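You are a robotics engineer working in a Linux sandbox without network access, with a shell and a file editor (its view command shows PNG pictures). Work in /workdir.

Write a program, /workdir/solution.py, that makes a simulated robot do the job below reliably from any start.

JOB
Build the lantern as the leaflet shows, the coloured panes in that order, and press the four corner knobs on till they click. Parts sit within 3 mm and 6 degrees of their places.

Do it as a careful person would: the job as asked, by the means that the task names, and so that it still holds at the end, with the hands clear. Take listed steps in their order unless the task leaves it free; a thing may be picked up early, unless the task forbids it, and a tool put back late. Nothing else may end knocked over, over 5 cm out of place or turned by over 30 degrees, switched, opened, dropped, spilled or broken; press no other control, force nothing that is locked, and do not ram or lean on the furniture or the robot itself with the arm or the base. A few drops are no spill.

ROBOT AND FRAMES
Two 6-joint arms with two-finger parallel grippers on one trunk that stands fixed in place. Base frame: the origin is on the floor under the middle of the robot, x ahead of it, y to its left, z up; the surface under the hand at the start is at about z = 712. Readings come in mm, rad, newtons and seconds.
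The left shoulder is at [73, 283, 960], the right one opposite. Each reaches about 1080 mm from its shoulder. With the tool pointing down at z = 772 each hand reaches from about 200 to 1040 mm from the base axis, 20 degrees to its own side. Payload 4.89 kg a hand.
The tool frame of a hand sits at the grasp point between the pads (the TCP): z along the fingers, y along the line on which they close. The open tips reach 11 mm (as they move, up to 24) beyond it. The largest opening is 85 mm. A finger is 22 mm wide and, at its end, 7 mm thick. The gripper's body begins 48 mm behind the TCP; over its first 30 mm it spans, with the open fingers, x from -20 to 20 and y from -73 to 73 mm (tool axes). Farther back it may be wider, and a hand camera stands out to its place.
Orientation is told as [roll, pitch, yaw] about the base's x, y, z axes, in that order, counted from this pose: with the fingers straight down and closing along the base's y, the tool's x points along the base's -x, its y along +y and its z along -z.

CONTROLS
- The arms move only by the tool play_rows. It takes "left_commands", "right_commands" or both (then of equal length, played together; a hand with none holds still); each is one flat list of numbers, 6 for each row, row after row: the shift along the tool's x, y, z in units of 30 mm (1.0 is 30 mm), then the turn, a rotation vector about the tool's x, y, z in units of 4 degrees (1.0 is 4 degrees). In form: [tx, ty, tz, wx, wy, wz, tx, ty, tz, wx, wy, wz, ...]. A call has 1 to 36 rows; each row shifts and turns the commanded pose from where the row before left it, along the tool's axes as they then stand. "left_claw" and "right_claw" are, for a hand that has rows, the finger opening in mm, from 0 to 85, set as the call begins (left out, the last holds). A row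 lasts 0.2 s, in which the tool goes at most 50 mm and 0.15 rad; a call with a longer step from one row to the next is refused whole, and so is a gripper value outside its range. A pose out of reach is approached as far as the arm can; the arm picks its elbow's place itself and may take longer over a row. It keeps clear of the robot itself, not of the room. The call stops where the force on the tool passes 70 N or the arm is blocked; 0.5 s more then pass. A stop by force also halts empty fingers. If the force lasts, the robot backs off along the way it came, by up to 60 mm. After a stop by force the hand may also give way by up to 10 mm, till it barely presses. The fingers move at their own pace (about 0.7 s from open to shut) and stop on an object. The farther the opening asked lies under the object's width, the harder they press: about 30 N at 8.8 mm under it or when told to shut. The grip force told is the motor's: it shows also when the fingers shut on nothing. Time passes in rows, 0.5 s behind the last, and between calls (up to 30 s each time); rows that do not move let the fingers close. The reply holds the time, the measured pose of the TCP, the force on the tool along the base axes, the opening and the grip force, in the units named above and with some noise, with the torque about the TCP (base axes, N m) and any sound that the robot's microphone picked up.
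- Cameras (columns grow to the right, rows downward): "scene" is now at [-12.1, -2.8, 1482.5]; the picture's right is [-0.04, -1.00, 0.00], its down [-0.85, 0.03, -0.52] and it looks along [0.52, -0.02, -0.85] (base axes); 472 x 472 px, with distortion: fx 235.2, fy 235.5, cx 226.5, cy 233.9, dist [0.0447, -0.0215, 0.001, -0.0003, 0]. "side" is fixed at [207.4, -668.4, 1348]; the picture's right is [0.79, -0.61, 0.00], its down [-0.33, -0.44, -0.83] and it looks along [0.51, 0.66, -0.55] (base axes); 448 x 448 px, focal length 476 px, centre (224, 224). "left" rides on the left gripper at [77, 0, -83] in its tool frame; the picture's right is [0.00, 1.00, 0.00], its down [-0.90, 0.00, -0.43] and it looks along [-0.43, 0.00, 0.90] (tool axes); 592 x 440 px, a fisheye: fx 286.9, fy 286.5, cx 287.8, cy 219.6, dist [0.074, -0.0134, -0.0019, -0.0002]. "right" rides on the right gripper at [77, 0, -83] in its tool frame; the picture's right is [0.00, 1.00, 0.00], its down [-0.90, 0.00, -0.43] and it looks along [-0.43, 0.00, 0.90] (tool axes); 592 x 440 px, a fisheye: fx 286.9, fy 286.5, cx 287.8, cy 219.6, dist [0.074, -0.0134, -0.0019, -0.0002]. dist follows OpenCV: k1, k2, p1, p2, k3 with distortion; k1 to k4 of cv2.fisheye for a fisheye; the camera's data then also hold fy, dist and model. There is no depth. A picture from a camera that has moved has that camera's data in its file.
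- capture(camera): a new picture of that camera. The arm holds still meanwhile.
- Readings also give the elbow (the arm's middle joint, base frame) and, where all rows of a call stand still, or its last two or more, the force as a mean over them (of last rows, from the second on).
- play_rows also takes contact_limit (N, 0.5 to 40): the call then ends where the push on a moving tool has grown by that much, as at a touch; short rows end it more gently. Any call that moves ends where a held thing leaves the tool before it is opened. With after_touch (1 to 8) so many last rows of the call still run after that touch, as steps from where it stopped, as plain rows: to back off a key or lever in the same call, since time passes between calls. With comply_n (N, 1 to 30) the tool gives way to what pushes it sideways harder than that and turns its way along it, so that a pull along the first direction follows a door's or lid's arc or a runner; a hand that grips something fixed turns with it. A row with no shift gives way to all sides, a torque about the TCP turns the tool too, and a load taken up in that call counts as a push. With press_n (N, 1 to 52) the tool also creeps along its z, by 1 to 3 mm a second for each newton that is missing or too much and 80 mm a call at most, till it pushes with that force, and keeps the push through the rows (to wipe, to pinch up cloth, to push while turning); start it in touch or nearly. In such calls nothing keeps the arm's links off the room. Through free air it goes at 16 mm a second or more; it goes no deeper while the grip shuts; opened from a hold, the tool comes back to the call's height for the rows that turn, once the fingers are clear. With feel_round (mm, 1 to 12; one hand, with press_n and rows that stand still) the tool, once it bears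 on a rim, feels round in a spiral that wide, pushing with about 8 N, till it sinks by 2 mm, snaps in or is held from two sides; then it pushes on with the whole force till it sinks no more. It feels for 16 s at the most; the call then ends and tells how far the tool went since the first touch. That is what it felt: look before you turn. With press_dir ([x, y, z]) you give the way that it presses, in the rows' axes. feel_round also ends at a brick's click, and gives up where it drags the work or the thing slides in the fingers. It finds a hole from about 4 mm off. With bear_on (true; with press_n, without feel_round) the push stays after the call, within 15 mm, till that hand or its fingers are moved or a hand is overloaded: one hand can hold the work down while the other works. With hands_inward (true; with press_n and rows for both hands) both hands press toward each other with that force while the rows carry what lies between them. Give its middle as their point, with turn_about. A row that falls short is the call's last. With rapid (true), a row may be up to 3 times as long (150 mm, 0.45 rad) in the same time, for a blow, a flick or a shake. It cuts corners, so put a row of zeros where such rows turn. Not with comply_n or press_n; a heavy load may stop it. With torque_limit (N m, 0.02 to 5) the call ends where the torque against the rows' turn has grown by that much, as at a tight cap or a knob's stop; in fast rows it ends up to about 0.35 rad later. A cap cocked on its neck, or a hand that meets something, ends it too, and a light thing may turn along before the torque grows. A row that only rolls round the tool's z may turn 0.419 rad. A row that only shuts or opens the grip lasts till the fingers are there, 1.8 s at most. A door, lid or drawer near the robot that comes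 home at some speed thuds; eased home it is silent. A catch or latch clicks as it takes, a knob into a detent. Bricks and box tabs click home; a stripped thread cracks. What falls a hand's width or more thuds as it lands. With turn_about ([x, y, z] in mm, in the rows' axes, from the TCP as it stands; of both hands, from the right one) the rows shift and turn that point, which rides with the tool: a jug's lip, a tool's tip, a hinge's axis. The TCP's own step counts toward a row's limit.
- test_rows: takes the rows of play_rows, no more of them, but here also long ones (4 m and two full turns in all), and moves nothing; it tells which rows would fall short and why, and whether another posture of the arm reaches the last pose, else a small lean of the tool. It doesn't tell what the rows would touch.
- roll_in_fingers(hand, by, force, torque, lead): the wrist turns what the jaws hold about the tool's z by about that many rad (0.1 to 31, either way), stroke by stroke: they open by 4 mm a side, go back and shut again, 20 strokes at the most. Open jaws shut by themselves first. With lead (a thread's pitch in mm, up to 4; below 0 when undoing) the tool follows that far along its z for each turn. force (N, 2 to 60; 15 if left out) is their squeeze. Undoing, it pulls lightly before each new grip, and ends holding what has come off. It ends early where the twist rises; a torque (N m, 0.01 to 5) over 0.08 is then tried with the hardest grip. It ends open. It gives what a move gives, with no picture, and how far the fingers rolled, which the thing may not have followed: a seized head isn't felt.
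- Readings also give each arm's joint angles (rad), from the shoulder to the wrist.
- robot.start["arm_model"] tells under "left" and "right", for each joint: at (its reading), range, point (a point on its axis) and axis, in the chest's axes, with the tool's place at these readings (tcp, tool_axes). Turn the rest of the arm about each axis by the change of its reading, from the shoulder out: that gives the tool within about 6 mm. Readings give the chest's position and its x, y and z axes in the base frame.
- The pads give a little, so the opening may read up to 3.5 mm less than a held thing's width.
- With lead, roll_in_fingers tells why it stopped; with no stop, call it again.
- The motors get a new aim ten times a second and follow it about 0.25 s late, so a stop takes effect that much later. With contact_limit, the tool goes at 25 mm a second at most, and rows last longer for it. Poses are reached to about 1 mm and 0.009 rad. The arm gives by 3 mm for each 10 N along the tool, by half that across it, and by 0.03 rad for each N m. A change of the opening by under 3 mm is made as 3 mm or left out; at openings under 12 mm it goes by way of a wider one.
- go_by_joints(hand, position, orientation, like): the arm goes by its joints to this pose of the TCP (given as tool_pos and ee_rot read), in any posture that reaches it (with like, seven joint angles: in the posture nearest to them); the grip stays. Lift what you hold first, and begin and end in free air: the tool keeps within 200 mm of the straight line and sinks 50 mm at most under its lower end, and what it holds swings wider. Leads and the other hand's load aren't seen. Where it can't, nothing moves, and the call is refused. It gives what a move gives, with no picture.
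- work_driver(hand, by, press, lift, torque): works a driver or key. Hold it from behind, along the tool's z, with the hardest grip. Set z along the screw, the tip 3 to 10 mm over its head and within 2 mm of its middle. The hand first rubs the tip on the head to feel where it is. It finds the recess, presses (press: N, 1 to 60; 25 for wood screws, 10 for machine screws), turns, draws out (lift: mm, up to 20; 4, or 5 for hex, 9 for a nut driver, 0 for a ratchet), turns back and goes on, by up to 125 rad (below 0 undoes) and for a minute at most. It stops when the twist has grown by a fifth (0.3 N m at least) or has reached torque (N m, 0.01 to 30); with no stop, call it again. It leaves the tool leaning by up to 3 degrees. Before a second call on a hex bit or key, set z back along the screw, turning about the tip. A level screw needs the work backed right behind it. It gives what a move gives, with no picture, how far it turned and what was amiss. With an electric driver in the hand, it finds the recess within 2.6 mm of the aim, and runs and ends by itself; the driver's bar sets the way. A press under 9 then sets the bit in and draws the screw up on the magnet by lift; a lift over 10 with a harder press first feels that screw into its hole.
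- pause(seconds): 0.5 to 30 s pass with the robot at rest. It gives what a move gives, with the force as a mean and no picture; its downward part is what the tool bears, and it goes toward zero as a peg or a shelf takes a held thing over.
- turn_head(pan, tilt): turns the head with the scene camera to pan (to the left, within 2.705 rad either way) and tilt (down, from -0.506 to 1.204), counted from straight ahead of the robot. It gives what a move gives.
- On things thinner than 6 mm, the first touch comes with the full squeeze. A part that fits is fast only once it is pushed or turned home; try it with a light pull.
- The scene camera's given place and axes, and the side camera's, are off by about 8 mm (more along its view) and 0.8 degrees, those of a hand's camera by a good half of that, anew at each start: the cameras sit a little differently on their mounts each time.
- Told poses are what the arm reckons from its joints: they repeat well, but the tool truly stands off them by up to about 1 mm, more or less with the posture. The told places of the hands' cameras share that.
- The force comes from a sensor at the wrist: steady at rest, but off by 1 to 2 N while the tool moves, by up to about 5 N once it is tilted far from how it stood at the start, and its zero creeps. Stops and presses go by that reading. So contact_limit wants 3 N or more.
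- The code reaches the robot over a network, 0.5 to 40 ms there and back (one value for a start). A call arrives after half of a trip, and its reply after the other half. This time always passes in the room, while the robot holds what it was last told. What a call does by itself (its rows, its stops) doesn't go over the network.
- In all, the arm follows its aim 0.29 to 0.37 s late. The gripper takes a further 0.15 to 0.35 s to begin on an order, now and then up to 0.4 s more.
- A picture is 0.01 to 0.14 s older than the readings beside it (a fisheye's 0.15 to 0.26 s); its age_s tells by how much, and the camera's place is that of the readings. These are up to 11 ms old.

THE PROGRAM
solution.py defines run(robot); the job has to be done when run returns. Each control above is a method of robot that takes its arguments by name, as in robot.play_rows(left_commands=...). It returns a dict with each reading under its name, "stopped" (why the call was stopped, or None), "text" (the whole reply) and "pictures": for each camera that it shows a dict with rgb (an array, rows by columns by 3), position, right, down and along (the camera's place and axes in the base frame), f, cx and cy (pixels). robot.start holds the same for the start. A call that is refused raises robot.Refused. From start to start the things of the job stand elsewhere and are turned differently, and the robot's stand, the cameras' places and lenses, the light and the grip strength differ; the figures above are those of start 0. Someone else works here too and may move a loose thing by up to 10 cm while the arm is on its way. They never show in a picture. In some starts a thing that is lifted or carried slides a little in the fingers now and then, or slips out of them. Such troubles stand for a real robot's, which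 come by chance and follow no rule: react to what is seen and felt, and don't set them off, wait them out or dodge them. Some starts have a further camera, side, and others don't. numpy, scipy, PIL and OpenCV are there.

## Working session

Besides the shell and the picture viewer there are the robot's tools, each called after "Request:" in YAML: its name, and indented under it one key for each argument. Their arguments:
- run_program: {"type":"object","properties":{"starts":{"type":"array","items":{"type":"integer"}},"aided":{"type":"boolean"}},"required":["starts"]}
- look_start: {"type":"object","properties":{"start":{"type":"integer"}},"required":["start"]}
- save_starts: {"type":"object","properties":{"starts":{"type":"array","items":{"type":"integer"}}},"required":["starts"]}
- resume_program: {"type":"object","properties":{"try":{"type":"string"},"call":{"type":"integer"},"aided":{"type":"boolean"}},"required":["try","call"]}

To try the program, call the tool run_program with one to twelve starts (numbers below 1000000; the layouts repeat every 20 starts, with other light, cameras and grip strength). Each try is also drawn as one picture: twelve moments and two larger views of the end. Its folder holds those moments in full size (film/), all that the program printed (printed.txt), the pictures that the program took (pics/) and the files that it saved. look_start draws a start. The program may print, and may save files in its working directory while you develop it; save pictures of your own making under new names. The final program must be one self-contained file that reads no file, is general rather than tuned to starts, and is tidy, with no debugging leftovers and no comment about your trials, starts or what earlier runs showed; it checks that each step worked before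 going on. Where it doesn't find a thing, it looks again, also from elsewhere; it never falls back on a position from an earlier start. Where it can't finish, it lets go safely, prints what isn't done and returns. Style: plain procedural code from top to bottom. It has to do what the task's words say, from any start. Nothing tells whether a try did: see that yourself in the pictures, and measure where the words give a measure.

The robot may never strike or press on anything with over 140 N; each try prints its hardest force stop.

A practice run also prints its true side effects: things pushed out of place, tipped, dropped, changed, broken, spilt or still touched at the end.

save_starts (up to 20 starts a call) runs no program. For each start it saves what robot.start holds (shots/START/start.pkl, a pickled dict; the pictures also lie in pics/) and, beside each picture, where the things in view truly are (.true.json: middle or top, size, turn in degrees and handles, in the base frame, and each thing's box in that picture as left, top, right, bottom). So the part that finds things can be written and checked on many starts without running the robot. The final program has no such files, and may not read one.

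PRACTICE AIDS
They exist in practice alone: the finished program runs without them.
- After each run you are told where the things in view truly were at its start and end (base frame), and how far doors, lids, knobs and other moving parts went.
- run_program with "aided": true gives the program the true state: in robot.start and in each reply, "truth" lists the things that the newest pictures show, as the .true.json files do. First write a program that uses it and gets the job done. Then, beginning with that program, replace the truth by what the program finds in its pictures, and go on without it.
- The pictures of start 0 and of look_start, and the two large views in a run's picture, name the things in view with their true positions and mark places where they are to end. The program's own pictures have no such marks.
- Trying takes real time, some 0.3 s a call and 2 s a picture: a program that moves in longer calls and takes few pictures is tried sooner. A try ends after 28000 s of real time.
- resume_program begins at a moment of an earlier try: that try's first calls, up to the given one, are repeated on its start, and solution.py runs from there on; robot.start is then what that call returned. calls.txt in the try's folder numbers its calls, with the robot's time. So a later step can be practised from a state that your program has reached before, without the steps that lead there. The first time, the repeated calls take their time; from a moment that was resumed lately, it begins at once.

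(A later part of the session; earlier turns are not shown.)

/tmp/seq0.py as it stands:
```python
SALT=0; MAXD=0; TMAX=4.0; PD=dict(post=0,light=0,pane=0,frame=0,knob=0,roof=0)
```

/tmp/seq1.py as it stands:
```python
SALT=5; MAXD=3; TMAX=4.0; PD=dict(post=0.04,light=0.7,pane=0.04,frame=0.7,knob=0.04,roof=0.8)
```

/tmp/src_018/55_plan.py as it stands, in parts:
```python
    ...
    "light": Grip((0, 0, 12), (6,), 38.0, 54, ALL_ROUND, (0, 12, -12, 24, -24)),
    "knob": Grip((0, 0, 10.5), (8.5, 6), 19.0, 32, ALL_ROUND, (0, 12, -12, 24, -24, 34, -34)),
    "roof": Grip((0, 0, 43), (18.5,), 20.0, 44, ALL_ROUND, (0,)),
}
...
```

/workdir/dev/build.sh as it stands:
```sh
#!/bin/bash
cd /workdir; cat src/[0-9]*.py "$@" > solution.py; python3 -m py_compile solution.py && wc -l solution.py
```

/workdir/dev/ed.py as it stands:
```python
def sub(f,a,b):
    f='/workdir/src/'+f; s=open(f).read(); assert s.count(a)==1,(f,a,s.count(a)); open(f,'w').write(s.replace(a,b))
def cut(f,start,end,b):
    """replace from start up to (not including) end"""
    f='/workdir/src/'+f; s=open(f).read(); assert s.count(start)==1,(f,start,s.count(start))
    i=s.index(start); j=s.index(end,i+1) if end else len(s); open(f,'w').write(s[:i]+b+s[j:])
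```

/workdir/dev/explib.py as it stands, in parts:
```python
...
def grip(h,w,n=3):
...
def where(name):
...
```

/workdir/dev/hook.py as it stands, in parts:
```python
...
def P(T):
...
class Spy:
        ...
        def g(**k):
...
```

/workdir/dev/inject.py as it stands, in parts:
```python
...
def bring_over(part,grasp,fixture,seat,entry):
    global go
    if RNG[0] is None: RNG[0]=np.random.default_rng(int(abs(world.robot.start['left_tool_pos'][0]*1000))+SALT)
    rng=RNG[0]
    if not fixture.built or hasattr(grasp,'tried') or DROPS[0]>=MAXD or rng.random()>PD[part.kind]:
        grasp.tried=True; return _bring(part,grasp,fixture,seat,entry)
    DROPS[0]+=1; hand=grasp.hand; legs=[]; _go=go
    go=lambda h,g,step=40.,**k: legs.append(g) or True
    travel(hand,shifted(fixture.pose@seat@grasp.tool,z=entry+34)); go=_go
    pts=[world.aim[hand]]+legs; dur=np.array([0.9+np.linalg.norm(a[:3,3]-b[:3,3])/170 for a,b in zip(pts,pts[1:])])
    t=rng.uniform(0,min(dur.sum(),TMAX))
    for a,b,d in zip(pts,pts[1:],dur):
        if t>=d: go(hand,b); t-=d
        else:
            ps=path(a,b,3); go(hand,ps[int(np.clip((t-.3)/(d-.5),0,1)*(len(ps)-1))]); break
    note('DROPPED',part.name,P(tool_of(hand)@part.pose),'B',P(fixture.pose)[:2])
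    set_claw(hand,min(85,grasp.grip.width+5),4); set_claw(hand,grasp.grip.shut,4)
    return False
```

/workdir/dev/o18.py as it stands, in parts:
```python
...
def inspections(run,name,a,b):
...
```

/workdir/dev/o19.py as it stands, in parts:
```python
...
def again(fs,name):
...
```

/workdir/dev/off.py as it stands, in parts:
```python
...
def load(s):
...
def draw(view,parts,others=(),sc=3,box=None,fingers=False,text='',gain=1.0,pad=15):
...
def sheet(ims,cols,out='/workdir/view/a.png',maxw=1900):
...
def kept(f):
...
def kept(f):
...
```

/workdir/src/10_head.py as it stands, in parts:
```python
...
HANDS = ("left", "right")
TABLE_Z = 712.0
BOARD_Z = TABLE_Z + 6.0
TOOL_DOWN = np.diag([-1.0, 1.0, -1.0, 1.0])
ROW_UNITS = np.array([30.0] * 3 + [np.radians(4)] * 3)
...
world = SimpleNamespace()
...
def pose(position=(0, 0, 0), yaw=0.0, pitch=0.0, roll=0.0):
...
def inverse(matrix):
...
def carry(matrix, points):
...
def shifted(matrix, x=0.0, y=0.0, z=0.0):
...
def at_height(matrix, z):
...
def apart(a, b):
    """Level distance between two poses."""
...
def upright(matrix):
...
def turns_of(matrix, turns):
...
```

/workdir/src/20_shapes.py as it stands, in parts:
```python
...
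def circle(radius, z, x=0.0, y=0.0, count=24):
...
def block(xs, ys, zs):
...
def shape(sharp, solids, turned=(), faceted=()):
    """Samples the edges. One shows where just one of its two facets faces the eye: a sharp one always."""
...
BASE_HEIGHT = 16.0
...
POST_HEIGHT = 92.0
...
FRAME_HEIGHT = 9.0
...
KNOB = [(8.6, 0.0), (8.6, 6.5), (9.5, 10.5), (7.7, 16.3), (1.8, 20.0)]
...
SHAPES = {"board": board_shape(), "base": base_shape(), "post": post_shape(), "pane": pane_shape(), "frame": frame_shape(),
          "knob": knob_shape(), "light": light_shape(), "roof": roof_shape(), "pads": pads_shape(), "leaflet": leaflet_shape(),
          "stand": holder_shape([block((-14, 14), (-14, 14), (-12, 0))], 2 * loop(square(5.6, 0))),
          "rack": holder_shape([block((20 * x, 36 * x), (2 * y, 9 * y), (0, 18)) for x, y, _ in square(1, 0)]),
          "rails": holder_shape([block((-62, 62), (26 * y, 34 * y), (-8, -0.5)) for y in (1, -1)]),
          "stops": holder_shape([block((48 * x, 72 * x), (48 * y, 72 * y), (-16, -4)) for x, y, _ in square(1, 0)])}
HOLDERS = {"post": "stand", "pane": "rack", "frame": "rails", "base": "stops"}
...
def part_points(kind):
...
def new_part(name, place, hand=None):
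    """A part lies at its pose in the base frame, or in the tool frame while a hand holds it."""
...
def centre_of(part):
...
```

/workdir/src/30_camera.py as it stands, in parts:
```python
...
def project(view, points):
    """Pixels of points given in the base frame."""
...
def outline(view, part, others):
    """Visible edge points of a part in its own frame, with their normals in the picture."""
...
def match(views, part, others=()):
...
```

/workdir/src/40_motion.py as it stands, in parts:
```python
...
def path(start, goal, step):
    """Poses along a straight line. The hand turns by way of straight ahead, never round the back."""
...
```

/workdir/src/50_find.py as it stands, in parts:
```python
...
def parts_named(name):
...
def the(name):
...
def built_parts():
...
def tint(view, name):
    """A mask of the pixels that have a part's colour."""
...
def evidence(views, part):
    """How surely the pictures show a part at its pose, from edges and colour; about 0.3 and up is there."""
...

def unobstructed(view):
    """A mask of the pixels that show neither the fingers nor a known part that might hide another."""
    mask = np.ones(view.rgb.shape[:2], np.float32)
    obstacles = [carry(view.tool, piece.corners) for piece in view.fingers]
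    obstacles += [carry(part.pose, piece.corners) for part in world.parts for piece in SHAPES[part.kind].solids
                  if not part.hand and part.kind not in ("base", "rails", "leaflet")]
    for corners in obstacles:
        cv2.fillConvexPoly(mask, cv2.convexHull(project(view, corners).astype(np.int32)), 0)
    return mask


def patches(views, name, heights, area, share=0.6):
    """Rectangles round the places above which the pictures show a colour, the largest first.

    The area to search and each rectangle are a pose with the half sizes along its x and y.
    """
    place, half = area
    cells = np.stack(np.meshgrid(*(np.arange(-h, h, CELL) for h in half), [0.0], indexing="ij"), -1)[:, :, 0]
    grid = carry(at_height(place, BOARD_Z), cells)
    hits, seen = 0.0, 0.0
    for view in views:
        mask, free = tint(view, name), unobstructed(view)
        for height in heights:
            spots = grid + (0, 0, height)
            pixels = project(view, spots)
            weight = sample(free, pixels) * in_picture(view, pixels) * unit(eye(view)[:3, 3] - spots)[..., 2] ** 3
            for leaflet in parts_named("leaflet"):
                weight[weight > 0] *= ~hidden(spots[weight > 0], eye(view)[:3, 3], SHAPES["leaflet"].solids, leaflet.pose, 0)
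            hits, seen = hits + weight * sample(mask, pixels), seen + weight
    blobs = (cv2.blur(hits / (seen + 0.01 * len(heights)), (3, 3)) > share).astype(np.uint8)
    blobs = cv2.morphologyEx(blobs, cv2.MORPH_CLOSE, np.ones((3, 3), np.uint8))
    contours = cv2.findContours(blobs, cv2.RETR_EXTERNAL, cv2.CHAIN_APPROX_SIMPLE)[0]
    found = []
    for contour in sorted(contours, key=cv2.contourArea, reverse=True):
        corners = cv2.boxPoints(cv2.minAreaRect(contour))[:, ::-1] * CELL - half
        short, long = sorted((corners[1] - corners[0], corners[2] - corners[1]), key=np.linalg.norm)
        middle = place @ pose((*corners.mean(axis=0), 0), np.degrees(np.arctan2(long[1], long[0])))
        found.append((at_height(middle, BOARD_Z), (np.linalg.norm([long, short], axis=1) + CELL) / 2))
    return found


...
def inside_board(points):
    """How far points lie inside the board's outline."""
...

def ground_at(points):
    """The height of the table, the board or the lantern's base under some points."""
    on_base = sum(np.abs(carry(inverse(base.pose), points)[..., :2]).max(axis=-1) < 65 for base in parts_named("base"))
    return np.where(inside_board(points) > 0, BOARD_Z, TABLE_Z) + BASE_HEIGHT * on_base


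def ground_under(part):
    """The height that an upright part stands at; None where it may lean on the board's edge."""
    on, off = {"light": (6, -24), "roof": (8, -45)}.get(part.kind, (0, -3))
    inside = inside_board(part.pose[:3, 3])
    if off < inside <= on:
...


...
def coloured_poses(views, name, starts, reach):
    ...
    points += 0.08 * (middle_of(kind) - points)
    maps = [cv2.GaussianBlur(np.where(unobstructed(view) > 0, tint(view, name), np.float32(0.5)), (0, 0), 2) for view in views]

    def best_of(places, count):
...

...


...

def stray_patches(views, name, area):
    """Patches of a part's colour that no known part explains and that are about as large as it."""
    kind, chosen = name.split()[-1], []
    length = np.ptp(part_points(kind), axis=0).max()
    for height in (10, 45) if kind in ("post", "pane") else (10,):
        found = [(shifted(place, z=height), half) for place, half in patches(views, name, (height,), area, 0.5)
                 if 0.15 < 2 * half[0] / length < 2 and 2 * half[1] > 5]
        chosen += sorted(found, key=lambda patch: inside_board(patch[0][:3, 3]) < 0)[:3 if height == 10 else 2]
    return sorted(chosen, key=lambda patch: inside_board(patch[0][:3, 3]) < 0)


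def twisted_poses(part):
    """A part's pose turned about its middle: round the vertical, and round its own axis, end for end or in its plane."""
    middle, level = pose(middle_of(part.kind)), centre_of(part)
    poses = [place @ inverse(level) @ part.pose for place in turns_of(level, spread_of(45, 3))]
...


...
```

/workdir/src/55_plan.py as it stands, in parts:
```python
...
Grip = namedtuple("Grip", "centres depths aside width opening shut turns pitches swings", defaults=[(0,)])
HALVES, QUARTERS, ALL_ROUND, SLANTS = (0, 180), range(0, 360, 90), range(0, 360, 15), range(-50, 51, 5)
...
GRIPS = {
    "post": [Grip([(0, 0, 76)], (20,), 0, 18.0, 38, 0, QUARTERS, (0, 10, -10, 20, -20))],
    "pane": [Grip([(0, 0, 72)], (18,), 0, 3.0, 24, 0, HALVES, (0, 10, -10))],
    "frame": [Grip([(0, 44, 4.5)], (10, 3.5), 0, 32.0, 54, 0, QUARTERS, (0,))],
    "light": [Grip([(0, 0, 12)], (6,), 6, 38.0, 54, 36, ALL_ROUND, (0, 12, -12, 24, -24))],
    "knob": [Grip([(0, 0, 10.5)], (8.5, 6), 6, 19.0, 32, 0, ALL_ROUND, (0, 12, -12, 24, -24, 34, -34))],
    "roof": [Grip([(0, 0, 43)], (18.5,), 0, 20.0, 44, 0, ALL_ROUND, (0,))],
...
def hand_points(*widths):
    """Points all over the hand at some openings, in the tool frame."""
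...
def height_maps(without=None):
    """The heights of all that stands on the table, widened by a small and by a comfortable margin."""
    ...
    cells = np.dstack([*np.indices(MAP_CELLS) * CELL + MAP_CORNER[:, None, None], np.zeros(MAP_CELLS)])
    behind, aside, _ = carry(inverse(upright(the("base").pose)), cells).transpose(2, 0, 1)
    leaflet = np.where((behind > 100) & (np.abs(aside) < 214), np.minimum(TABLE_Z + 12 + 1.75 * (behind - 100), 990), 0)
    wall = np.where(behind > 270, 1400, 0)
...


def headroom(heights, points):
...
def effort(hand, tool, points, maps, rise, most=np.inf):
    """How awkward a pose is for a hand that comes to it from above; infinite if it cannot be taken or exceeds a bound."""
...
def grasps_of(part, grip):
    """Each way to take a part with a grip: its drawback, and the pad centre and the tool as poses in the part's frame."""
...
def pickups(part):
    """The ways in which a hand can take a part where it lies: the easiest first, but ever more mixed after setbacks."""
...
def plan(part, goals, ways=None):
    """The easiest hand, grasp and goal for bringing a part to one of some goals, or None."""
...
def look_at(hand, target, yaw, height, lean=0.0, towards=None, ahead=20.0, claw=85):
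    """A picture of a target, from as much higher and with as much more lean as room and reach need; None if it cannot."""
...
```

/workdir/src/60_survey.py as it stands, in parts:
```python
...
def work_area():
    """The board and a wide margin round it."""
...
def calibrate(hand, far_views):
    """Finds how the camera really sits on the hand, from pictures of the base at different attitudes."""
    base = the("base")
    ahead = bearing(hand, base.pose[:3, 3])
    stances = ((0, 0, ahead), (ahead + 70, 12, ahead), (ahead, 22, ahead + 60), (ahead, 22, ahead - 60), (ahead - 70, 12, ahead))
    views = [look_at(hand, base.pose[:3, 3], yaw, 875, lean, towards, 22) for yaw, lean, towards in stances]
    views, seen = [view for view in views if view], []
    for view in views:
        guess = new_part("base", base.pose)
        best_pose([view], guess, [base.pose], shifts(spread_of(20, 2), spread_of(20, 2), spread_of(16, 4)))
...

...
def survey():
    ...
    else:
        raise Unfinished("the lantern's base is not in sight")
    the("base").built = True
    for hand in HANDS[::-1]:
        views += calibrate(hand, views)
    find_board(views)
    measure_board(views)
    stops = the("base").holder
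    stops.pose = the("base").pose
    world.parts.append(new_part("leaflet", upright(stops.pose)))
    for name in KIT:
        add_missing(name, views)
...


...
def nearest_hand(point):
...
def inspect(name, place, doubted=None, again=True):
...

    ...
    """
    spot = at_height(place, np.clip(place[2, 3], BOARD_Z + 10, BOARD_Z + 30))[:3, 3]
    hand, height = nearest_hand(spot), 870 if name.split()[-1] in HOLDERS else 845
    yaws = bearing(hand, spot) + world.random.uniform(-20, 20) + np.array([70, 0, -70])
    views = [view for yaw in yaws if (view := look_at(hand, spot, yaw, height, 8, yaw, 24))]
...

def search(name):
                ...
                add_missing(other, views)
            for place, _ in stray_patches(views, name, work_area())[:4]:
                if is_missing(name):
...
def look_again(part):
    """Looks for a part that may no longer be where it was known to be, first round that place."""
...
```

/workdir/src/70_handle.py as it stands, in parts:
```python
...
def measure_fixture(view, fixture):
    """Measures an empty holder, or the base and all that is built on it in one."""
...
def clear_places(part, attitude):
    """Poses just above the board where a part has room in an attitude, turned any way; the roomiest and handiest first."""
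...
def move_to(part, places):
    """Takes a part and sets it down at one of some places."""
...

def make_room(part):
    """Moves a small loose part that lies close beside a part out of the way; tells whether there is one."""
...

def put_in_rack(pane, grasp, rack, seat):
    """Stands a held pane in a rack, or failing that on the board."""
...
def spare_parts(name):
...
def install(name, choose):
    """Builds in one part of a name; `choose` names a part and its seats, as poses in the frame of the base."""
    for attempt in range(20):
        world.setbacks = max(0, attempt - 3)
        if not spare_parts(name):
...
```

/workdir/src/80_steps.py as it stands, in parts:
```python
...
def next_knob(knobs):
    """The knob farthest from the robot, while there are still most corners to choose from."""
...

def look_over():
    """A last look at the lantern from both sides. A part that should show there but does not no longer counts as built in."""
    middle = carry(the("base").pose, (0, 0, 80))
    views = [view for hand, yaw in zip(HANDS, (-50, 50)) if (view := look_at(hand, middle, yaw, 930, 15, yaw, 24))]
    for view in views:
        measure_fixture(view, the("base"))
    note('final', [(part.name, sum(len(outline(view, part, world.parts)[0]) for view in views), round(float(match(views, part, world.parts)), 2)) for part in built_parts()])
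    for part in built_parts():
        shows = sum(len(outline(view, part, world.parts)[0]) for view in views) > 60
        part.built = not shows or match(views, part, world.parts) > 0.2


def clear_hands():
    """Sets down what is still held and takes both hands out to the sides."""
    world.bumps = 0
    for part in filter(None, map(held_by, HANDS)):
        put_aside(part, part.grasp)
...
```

```bash
cd /workdir; cat > /tmp/e3.py <<'E'
exec(open('/workdir/dev/ed.py').read())
sub('10_head.py','''TOOL_DOWN = ''','''UP_HIGH = BOARD_Z + 85          # a loose part whose middle is higher than this lies on top of the lantern
TOOL_DOWN = ''')
cut('50_find.py','def unobstructed(','    for corners in obstacles:','''def unobstructed(view, level):
    """A mask of the pixels that show neither the fingers nor a known part that might hide another at some level."""
    mask = np.ones(view.rgb.shape[:2], np.float32)
    parts = [part for part in world.parts if not part.hand and part.kind not in ("base", "rails", "leaflet")]
    obstacles = [carry(view.tool, piece.corners) for piece in view.fingers]
    obstacles += [carry(part.pose, piece.corners) for part in parts for piece in SHAPES[part.kind].solids
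                  if level < UP_HIGH or part.kind == "knob"]
''')
sub('50_find.py','tint(view, name), unobstructed(view)\n','tint(view, name), unobstructed(view, BOARD_Z + min(heights))\n')
cut('50_find.py','def ground_at(','def ground_under(','''def lantern_top():
    """The height of the built frame, of the posts' shoulders once all of them stand, or else of the base."""
    built = Counter(part.kind for part in built_parts())
    return BOARD_Z + BASE_HEIGHT + POST_HEIGHT * (built["post"] == 4) + FRAME_HEIGHT * built["frame"]


def ground_at(points):
    """The height of the table, the board or the lantern under some points: its top if they are up there, else its base."""
    heights = np.where(inside_board(points) > 0, BOARD_Z, TABLE_Z)
    for base in parts_named("base"):
        level = lantern_top() if np.mean(points[..., 2]) > UP_HIGH else BOARD_Z + BASE_HEIGHT
        heights = np.where(np.abs(carry(inverse(base.pose), points)[..., :2]).max(axis=-1) < 65, level, heights)
    return heights


''')
sub('50_find.py','''    maps = [cv2.GaussianBlur(np.where(unobstructed(view) > 0, tint(view, name), np.float32(0.5)), (0, 0), 2) for view in views]
''','''    masks = [np.where(unobstructed(view, starts[0][2, 3]) > 0, tint(view, name), np.float32(0.5)) for view in views]
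    maps = [cv2.GaussianBlur(mask, (0, 0), 2) for mask in masks]
''')
cut('50_find.py','def stray_patches(','def twisted_poses(','''def stray_patches(views, name, area):
    """Patches of a part's colour that no known part explains and that are about as large as it, also on top of the lantern."""
    kind, chosen = name.split()[-1], []
    length = np.ptp(part_points(kind), axis=0).max()
    layers = [(lantern_top() + 12 - BOARD_Z, (the("base").pose, np.array([110, 110])), 1)] * (lantern_top() > UP_HIGH)
    layers += [(10, area, 3)] + [(45, area, 2)] * (kind in ("post", "pane"))
    for height, layer, count in layers:
        found = [(shifted(place, z=height), half) for place, half in patches(views, name, (height,), layer, 0.5)
                 if 0.15 < 2 * half[0] / length < 2 and 2 * half[1] > 5]
        chosen += sorted(found, key=lambda patch: inside_board(patch[0][:3, 3]) < 0)[:count]
    return sorted(chosen, key=lambda patch: inside_board(patch[0][:3, 3]) < 0)


''')
sub('60_survey.py','''    spot = at_height(place, np.clip(place[2, 3], BOARD_Z + 10, BOARD_Z + 30))[:3, 3]
    hand, height = nearest_hand(spot), 870 if name.split()[-1] in HOLDERS else 845
''','''    floor = lantern_top() if place[2, 3] > UP_HIGH else BOARD_Z
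    spot = at_height(place, np.clip(place[2, 3], floor + 10, floor + 30))[:3, 3]
    hand, height = nearest_hand(spot), floor + (152 if name.split()[-1] in HOLDERS else 127)
''')
sub('60_survey.py','work_area())[:4]:','work_area())[:5]:')
cut('70_handle.py','def make_room(','def put_in_rack(','''def small_parts():
    return [part for part in world.parts if part.kind in ("knob", "light", "roof") and not part.built]


def clear_away(part):
    """Moves a part to a clear place just as it lies; tells whether it can be taken there."""
    places = clear_places(part, part.pose)
    if not plan(part, places):
        return False
    note('room', part.name)
    move_to(part, places)
    look_again(part)
    return True


def make_room(part):
    """Moves a small loose part that lies close beside a part out of the way; tells whether there is one."""
    others = sorted(small_parts(), key=lambda other: apart(other.pose, centre_of(part)))
    return any(other is not part and apart(other.pose, centre_of(part)) < 80 and clear_away(other) for other in others)


def will_be_hemmed_in(part):
    """Whether a hand could hardly get at a part any more beside the finished lantern."""
    known, lantern = world.parts, new_part("frame", shifted(the("base").pose, z=POST_HEIGHT + KNOB[-1][1]))
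    world.parts = [other for other in known if other.kind not in ("post", "pane", "frame")] + [lantern]
    hemmed_in = apart(part.pose, lantern.pose) < 170 and len(pickups(part)) < 6
    world.parts = known
    return hemmed_in


''')
sub('70_handle.py','''    for attempt in range(20):
''','''    for part in filter(will_be_hemmed_in, small_parts() if not the("frame").built else ()):
        clear_away(part)
    for attempt in range(20):
''')
sub('70_handle.py','''small_parts() if not the("frame").built else ()''','''small_parts() if spare_parts("frame") else ()''')
cut('80_steps.py','def look_over(','def clear_hands(','''def look_over():
    """A last look at the lantern from both sides. A part that should show there but does not no longer counts as built in."""
    middle, parts = carry(the("base").pose, (0, 0, 80)), built_parts()
    scores = [[] for _ in parts]
    for hand, yaw in zip(HANDS, (-50, 50)):
        if view := look_at(hand, middle, yaw, 930, 15, yaw, 24):
            measure_fixture(view, the("base"))
            for part, seen in zip(parts, scores):
                if len(outline(view, part, world.parts)[0]) > 60:
                    seen.append(match([view], part, world.parts))
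    note('final', [(part.name[:4], np.round(seen, 2).tolist()) for part, seen in zip(parts, scores)])
    for part, seen in zip(parts, scores):
        part.built = max(seen, default=1.0) > 0.2


''')
E
python3 /tmp/e3.py; cat > /tmp/l6.py <<'E'
exec(open('/workdir/dev/o19.py').read())
def note(*a):
    if 'stray' in a[0]: print(*[round(float(x),2) if isinstance(x,(float,np.floating)) else x for x in a])
for run,name,lo,hi in (('027_start52','knob',396,440),('027_start59','frame',355,390)):
    for fs in list(inspections(run,name,lo,hi))[:3]:
        vs,ps=again(fs,name); print(fs[0][14:],[(P(p.pose),round(evidence(vs,p),2)) for p in ps])
    fs=sorted(glob.glob(f'/workdir/runs/{run}/k*_{name}_o?.pkl')); 
    for i in range(0,12,4):
        vs=[kept(f) for f in fs[i:i+4]]; print(fs[i][-16:],[(P(p)[:3],h) for p,h in stray_patches(vs,name,work_area())][:2])
E
timeout 570 python3 -u /tmp/l6.py | cut -c1-200
```

```text
  stray knob [ 703.26 -147.55] [13.73  8.78] 0.61 [ 702.28 -147.05  835.79   -0.1    -0.04    2.02] 0.11
027_start52/k409_knob_i0.pkl [(array([ 702.28, -147.05,  835.79,   -0.1 ,   -0.04,    2.02]), np.float64(0.53))]
027_start52/k430_knob_i0.pkl []
k418_knob_o0.pkl [(array([ 701.76, -147.05,  847.  ]), array([10., 10.])), (array([ 677.03, -152.79,  728.  ]), array([11.,  4.]))]
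k440_knob_o0.pkl [(array([ 702.36, -147.25,  847.  ]), array([9.94, 9.94]))]
k450_knob_o0.pkl [(array([ 700.76, -147.05,  847.  ]), array([15.,  8.])), (array([ 674.03, -151.79,  728.  ]), array([10.,  5.]))]
  stray frame [642.66 -13.31] [68.12 61.41] 0.71 [ 644.26  -15.58  835.39    0.01   -9.05 -166.7 ] 9.05
027_start59/k364_frame_i0.pkl [(array([ 644.26,  -15.58,  835.39,    0.01,   -9.05, -166.7 ]), np.float64(0.71))]
  stray frame [640.74 -11.99] [70.37 69.55] 0.66 [644.54 -15.68 835.49  -9.12  -0.21 -76.93] 9.12
027_start59/k381_frame_i0.pkl [(array([644.54, -15.68, 835.49,  -9.12,  -0.21, -76.93]), np.float64(0.66))]
  stray frame [638.88 -17.59] [68.32 61.46] 0.72 [ 643.9   -15.47  834.38    0.04   -9.53 -166.58] 9.53
027_start59/k389_frame_i0.pkl [(array([ 643.9 ,  -15.47,  834.38,    0.04,   -9.53, -166.58]), np.float64(0.72))]
374_frame_o0.pkl [(array([637.22, -17.27, 838.  ]), array([66.9 , 65.08])), (array([683.69, -72.31, 728.  ]), array([75.42, 46.54]))]
407_frame_o0.pkl [(array([641.46,  -2.7 , 838.  ]), array([80.26, 61.29])), (array([632.22,  -0.36, 728.  ]), array([69., 47.]))]
440_frame_o0.pkl [(array([654.83,  -9.23, 838.  ]), array([74.66, 64.89])), (array([688.07, -83.51, 728.  ]), array([83.22, 25.6 ]))]
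```

```bash
cd /workdir; cat > /tmp/l7.py <<'E'
exec(open('/workdir/dev/o19.py').read())
vs,ps=again(sorted(glob.glob('/workdir/runs/027_start52/k409_knob_i?.pkl')),'knob'); p,seats=next_knob(ps); g=plan(p,[the('base').pose@s for s in seats]); print(g and (g.hand,g.cost,P(p.pose@g.tool@TOOL_DOWN)))
vs,ps=again(sorted(glob.glob('/workdir/runs/027_start59/k364_frame_i?.pkl')),'frame'); p=ps[0]; g=plan(p,turns_of(the('base').pose@pose((0,0,92)),QUARTERS)); print(g and (g.hand,g.cost,P(p.pose@g.tool@TOOL_DOWN)))
for d in sorted(glob.glob('/workdir/runs/02[27]_start*')):
    for st in ('survey','posts','light','panes'):
        if not os.path.exists(d+f'/state_{st}.pkl'): continue
        vars(world).update(pickle.load(open(d+f'/state_{st}.pkl','rb')))
        h=[(p.name,P(inverse(the('base').pose)@p.pose)[:2].round().tolist(),bool(plan(p,clear_places(p,p.pose)))) for p in small_parts() if will_be_hemmed_in(p)]
        if h: print(d[-7:],st,h)
E
cat > /tmp/l8.py <<'E'
exec(open('/workdir/dev/o19.py').read())
vars(world).update(pickle.load(open('/workdir/runs/'+sys.argv[1]+'/state_frame.pkl','rb')))
k=parts_named('knob')[0]; world.parts=[p for p in world.parts if p.built or p.kind not in('knob','roof')]+[k]
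B=upright(the('base').pose); maps=height_maps(k); print(P(B))
cfg=[(grip,hand_points(grip.width,grip.opening)) for grip in GRIPS['knob']]
k.pose=pose((0,0,718)); G=[[t for _,_,t in grasps_of(k,grip)] for grip,_ in cfg]; print([len(g) for g in G])
for x in range(130,-111,-10):
    row=''
    for y in range(250,-331,-10):
        s=carry(B,(x,y,0)); s[2]=718; s[2]=ground_at(s); k.pose=pose(s)
        if headroom(maps[0],s+np.array(circle(8,1)))<0: row+='#'; continue
        if x<0 and (abs(y)>130): row+=' '; continue
        row+=next(('.+'[i] for i,((grip,pts),g) in enumerate(zip(cfg,G)) if any(effort(h,k.pose@t,pts,maps,130)<np.inf for t in g for h in HANDS)),'X')
    print(f'{x:4d}',row)
E
(timeout 500 python3 -u /tmp/l8.py 027_start58 > /tmp/a1 2>&1 &); timeout 570 python3 -u /tmp/l7.py | cut -c1-200; sleep 20; cat /tmp/a1
```

```text
('right', np.float64(4.090079037691965), array([ 702.26, -147.01,  862.66,   -0.11,   -0.01,   17.02]))
('right', np.float64(4.391492023727448), array([604.8 , -24.91, 860.56,   9.05,   0.01, 103.3 ]))
start58 survey [('knob', [77.0, -90.0], False)]
start58 posts [('knob', [76.0, -91.0], False)]
start58 light [('knob', [76.0, -91.0], False)]
start58 panes [('knob', [77.0, -90.0], False)]
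[ 654.39 -101.99  733.29    0.      0.      0.23]
[336]
 130 ..X#############################################...........
 120 .XX#############################################XX.........
 110 ################################################XX.........
 100 ...########################################################
  90 ##..############XXXXXXXXXXXXXXXXXXXXXX#########X....###..##
  80 ##.............XX####XXXXXXXX####XXXXX###XX####X...####..##
  70 ##...............#################...X###X.####....####..##
  60 ##...............#################....###..####....####..##
  50 #................#################.........................
  40 .................X###############X.........................
  30 .................X###############X.........................
  20 #................X###############X....###...###....####..##
  10 ##...............X###############X....###..####....####..##
   0 ##...............X###############X....###X.####....####..##
 -10 ##          .....X###############X....###  ####    ####  ##
 -20 ##          .....X###############X.....                    
 -30             .....X###############X.....                    
 -40             .....################X.....                    
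 -50             .....#################....###   ###            
 -60             .....#################....###   ###            
 -70             .....#################....###   ###            
 -80             ......###XXXXXXXXX###.....###   ###            
 -90             ..........................###   ###            
-100             ..........................###   ###            
-110             ..........................###   ###            
```

```bash
cd /workdir; cat > /tmp/l9.py <<'E'
exec(open('/workdir/dev/o19.py').read())
ims=[]
for f in sorted(glob.glob('/workdir/runs/027_start58/k380_knob_i?.pkl')):
    v=kept(f); px=project(v,np.array([732,-190,728.])); ims.append(draw(v,[the('stops')]+parts_named('rack'),world.parts,sc=3,box=[px[0]-100,px[1]-100,px[0]+100,px[1]+100]))
sheet(ims,3)
for st in ('survey','posts','light','panes'):
    vars(world).update(pickle.load(open(f'/workdir/runs/027_start58/state_{st}.pkl','rb')))
    p=[p for p in small_parts() if will_be_hemmed_in(p)][0]; w=pickups(p); print(st,len(w),[(x.hand,P(p.pose@x.tool@TOOL_DOWN)[3:]) for x in w[:4]])
E
timeout 570 python3 -u /tmp/l9.py | cut -c1-300
```

```text
survey 0 []
posts 0 []
light 0 []
panes 0 []
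```

View /workdir/view/a.png

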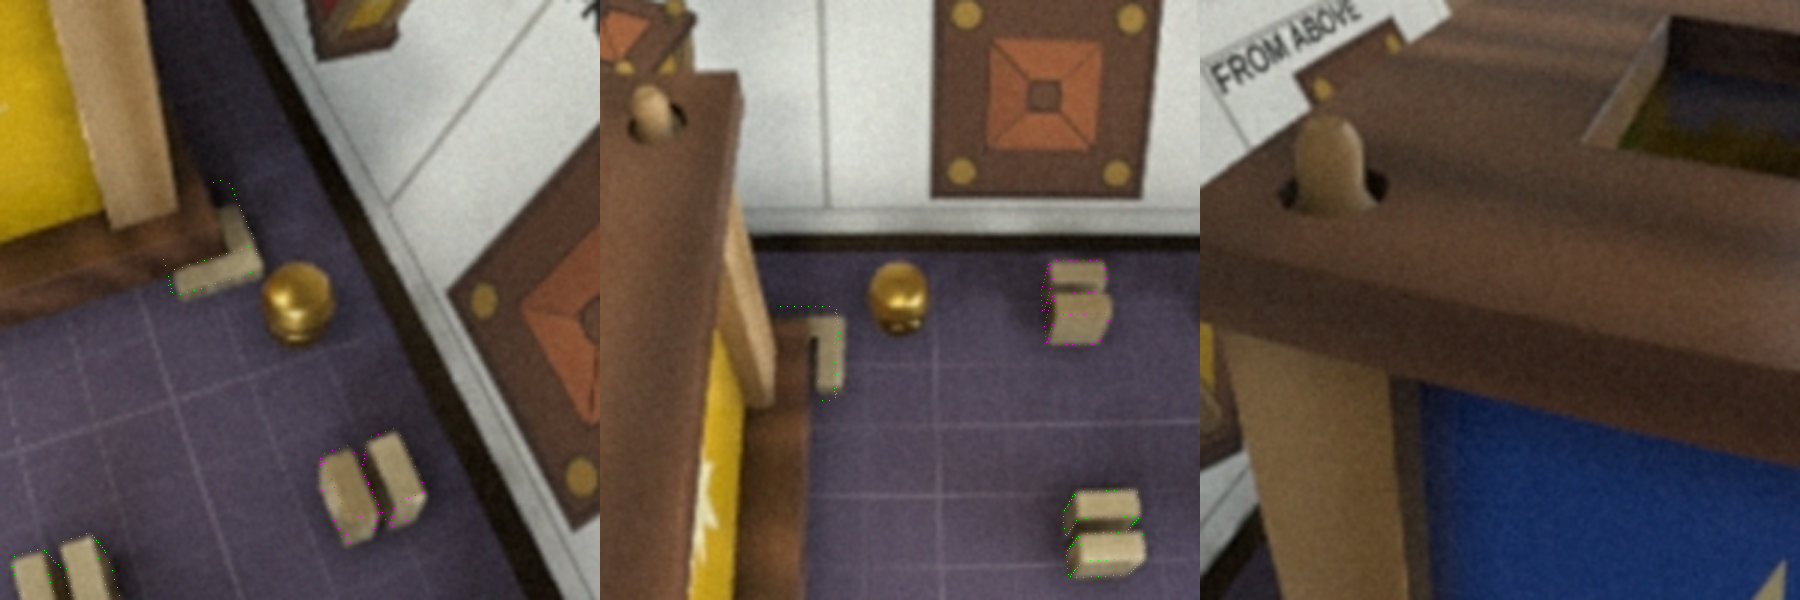

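```bash
cd /workdir; cat > /tmp/e4.py <<'E'
exec(open('/workdir/dev/ed.py').read())
sub('55_plan.py','''(0, 12, -12, 24, -24, 34, -34))],''','''(0, 12, -12, 24, -24, 34, -34)),
             Grip(block((0, 6.5, -6.5), (0,), (10.5,)), (8.5, 5), 0, 19.0, 27, 0, ALL_ROUND, (0, 8, -8, 16, -16))],''')
sub('55_plan.py','''carry(inverse(upright(the("base").pose)), cells)''','''carry(inverse(the("leaflet").pose), cells)''')
sub('55_plan.py','''np.where((behind > 100) & (np.abs(aside) < 214), np.minimum(TABLE_Z + 12 + 1.75 * (behind - 100), 990), 0)''','''np.where((behind > 102) & (np.abs(aside) < 213), np.minimum(TABLE_Z + 6 + 1.75 * (behind - 102), 990), 0)''')
sub('60_survey.py','''    the("base").built = True
    for hand in HANDS[::-1]:
        views += calibrate(hand, views)
''','''    base = the("base")
    base.built = True
    world.parts.append(new_part("leaflet", upright(base.pose)))
    for hand in HANDS[::-1]:
        views += calibrate(hand, views)
        base.holder.pose = the("leaflet").pose = upright(base.pose)
''')
sub('60_survey.py','''    stops = the("base").holder
    stops.pose = the("base").pose
    world.parts.append(new_part("leaflet", upright(stops.pose)))
''','')
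E
python3 /tmp/e4.py; (timeout 500 python3 -u /tmp/l8.py 027_start58 > /tmp/a1 2>&1 &); timeout 570 python3 -u /tmp/l9.py | cut -c1-300; sleep 60; head -24 /tmp/a1
```

```text
[ 654.39 -101.99  733.29    0.      0.      0.23]
[336, 720]
 130 ..+#############################################...........
 120 .XX#############################################+..........
 110 ################################################X+.........
 100 ...########################################################
  90 ##................XXXXXXXXXXXXXXXX..XX###XXX###+....###..##
  80 ##...............####XXXXXXXX####+....###++####....####..##
  70 ##...............#################...+###+.####....####..##
  60 ##...............#################....###..####....####..##
  50 #................#################.........................
  40 .................+###############+.........................
  30 .................+###############+.........................
  20 #................+###############+....###...###....####..##
  10 ##...............+###############+....###..####....####..##
   0 ##...............+###############+....###+.####....####..##
 -10 ##          .....+###############+....###  ####    ####  ##
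 -20 ##          .....+###############+.....                    
 -30             .....+###############+.....                    
 -40             .....################+.....                    
 -50             .....#################....###   ###            
 -60             .....#################....###   ###            
 -70             .....#################....###   ###            
 -80             ......###+++++++++###.....###   ###            Traceback (most recent call last):
  File "/tmp/l9.py", line 8, in <module>
    p=[p for p in small_parts() if will_be_hemmed_in(p)][0]; w=pickups(p); print(st,len(w),[(x.hand,P(p.pose@x.tool@TOOL_DOWN)[3:]) for x in w[:4]])
      ~~~~~~~~~~~~~~~~~~~~~~~~~~~~~~~~~~~~~~~~~~~~~~~~~~^^^
IndexError: list index out of range
```

```bash
cd /workdir; cat > /tmp/l9.py <<'E'
exec(open('/workdir/dev/o19.py').read())
vars(world).update(pickle.load(open(f'/workdir/runs/027_start58/state_frame.pkl','rb')))
p,seats=next_knob(parts_named('knob')); w=pickups(p); print(len(w),[(x.hand,round(x.cost),P(p.pose@x.tool@TOOL_DOWN)[3:].round().tolist()) for x in w[:6]])
t=time.time(); g=plan(p,[the('base').pose@s for s in seats]); print(time.time()-t,g and (g.hand,g.cost,P(p.pose@g.tool@TOOL_DOWN),g.grip.opening))
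E
timeout 570 python3 -u /tmp/l9.py | cut -c1-400; sed -i 's/t=rng.uniform(0,min(dur.sum(),TMAX))/t=rng.uniform(0,min(dur.sum(),TMAX)) if rng.random()>LATE else dur.sum()-rng.uniform(0.4,1.5)/' dev/inject.py; echo "LATE=0" >> /tmp/seq0.py; echo "LATE=0.6; SALT=7; MAXD=2; TMAX=4.0; PD=dict(post=0.03,light=0.15,pane=0.08,frame=0.4,knob=0.2,roof=0.9)" > /tmp/seq1.py; dev/build.sh dev/hook.py dev/inject.py /tmp/seq1.py
```

```text
27 [('right', 12, [-0.0, -24.0, 75.0]), ('right', 14, [-0.0, -34.0, 60.0]), ('right', 14, [-0.0, -34.0, 75.0]), ('right', 15, [0.0, 34.0, -105.0]), ('right', 15, [0.0, 34.0, -120.0]), ('right', 20, [-0.0, -16.0, 90.0])]
0.793447732925415 ('right', np.float64(12.143259314237339), array([ 731.53, -194.71,  749.72,   -0.04,  -23.98,   74.78]), 32)
2046 solution.py
```

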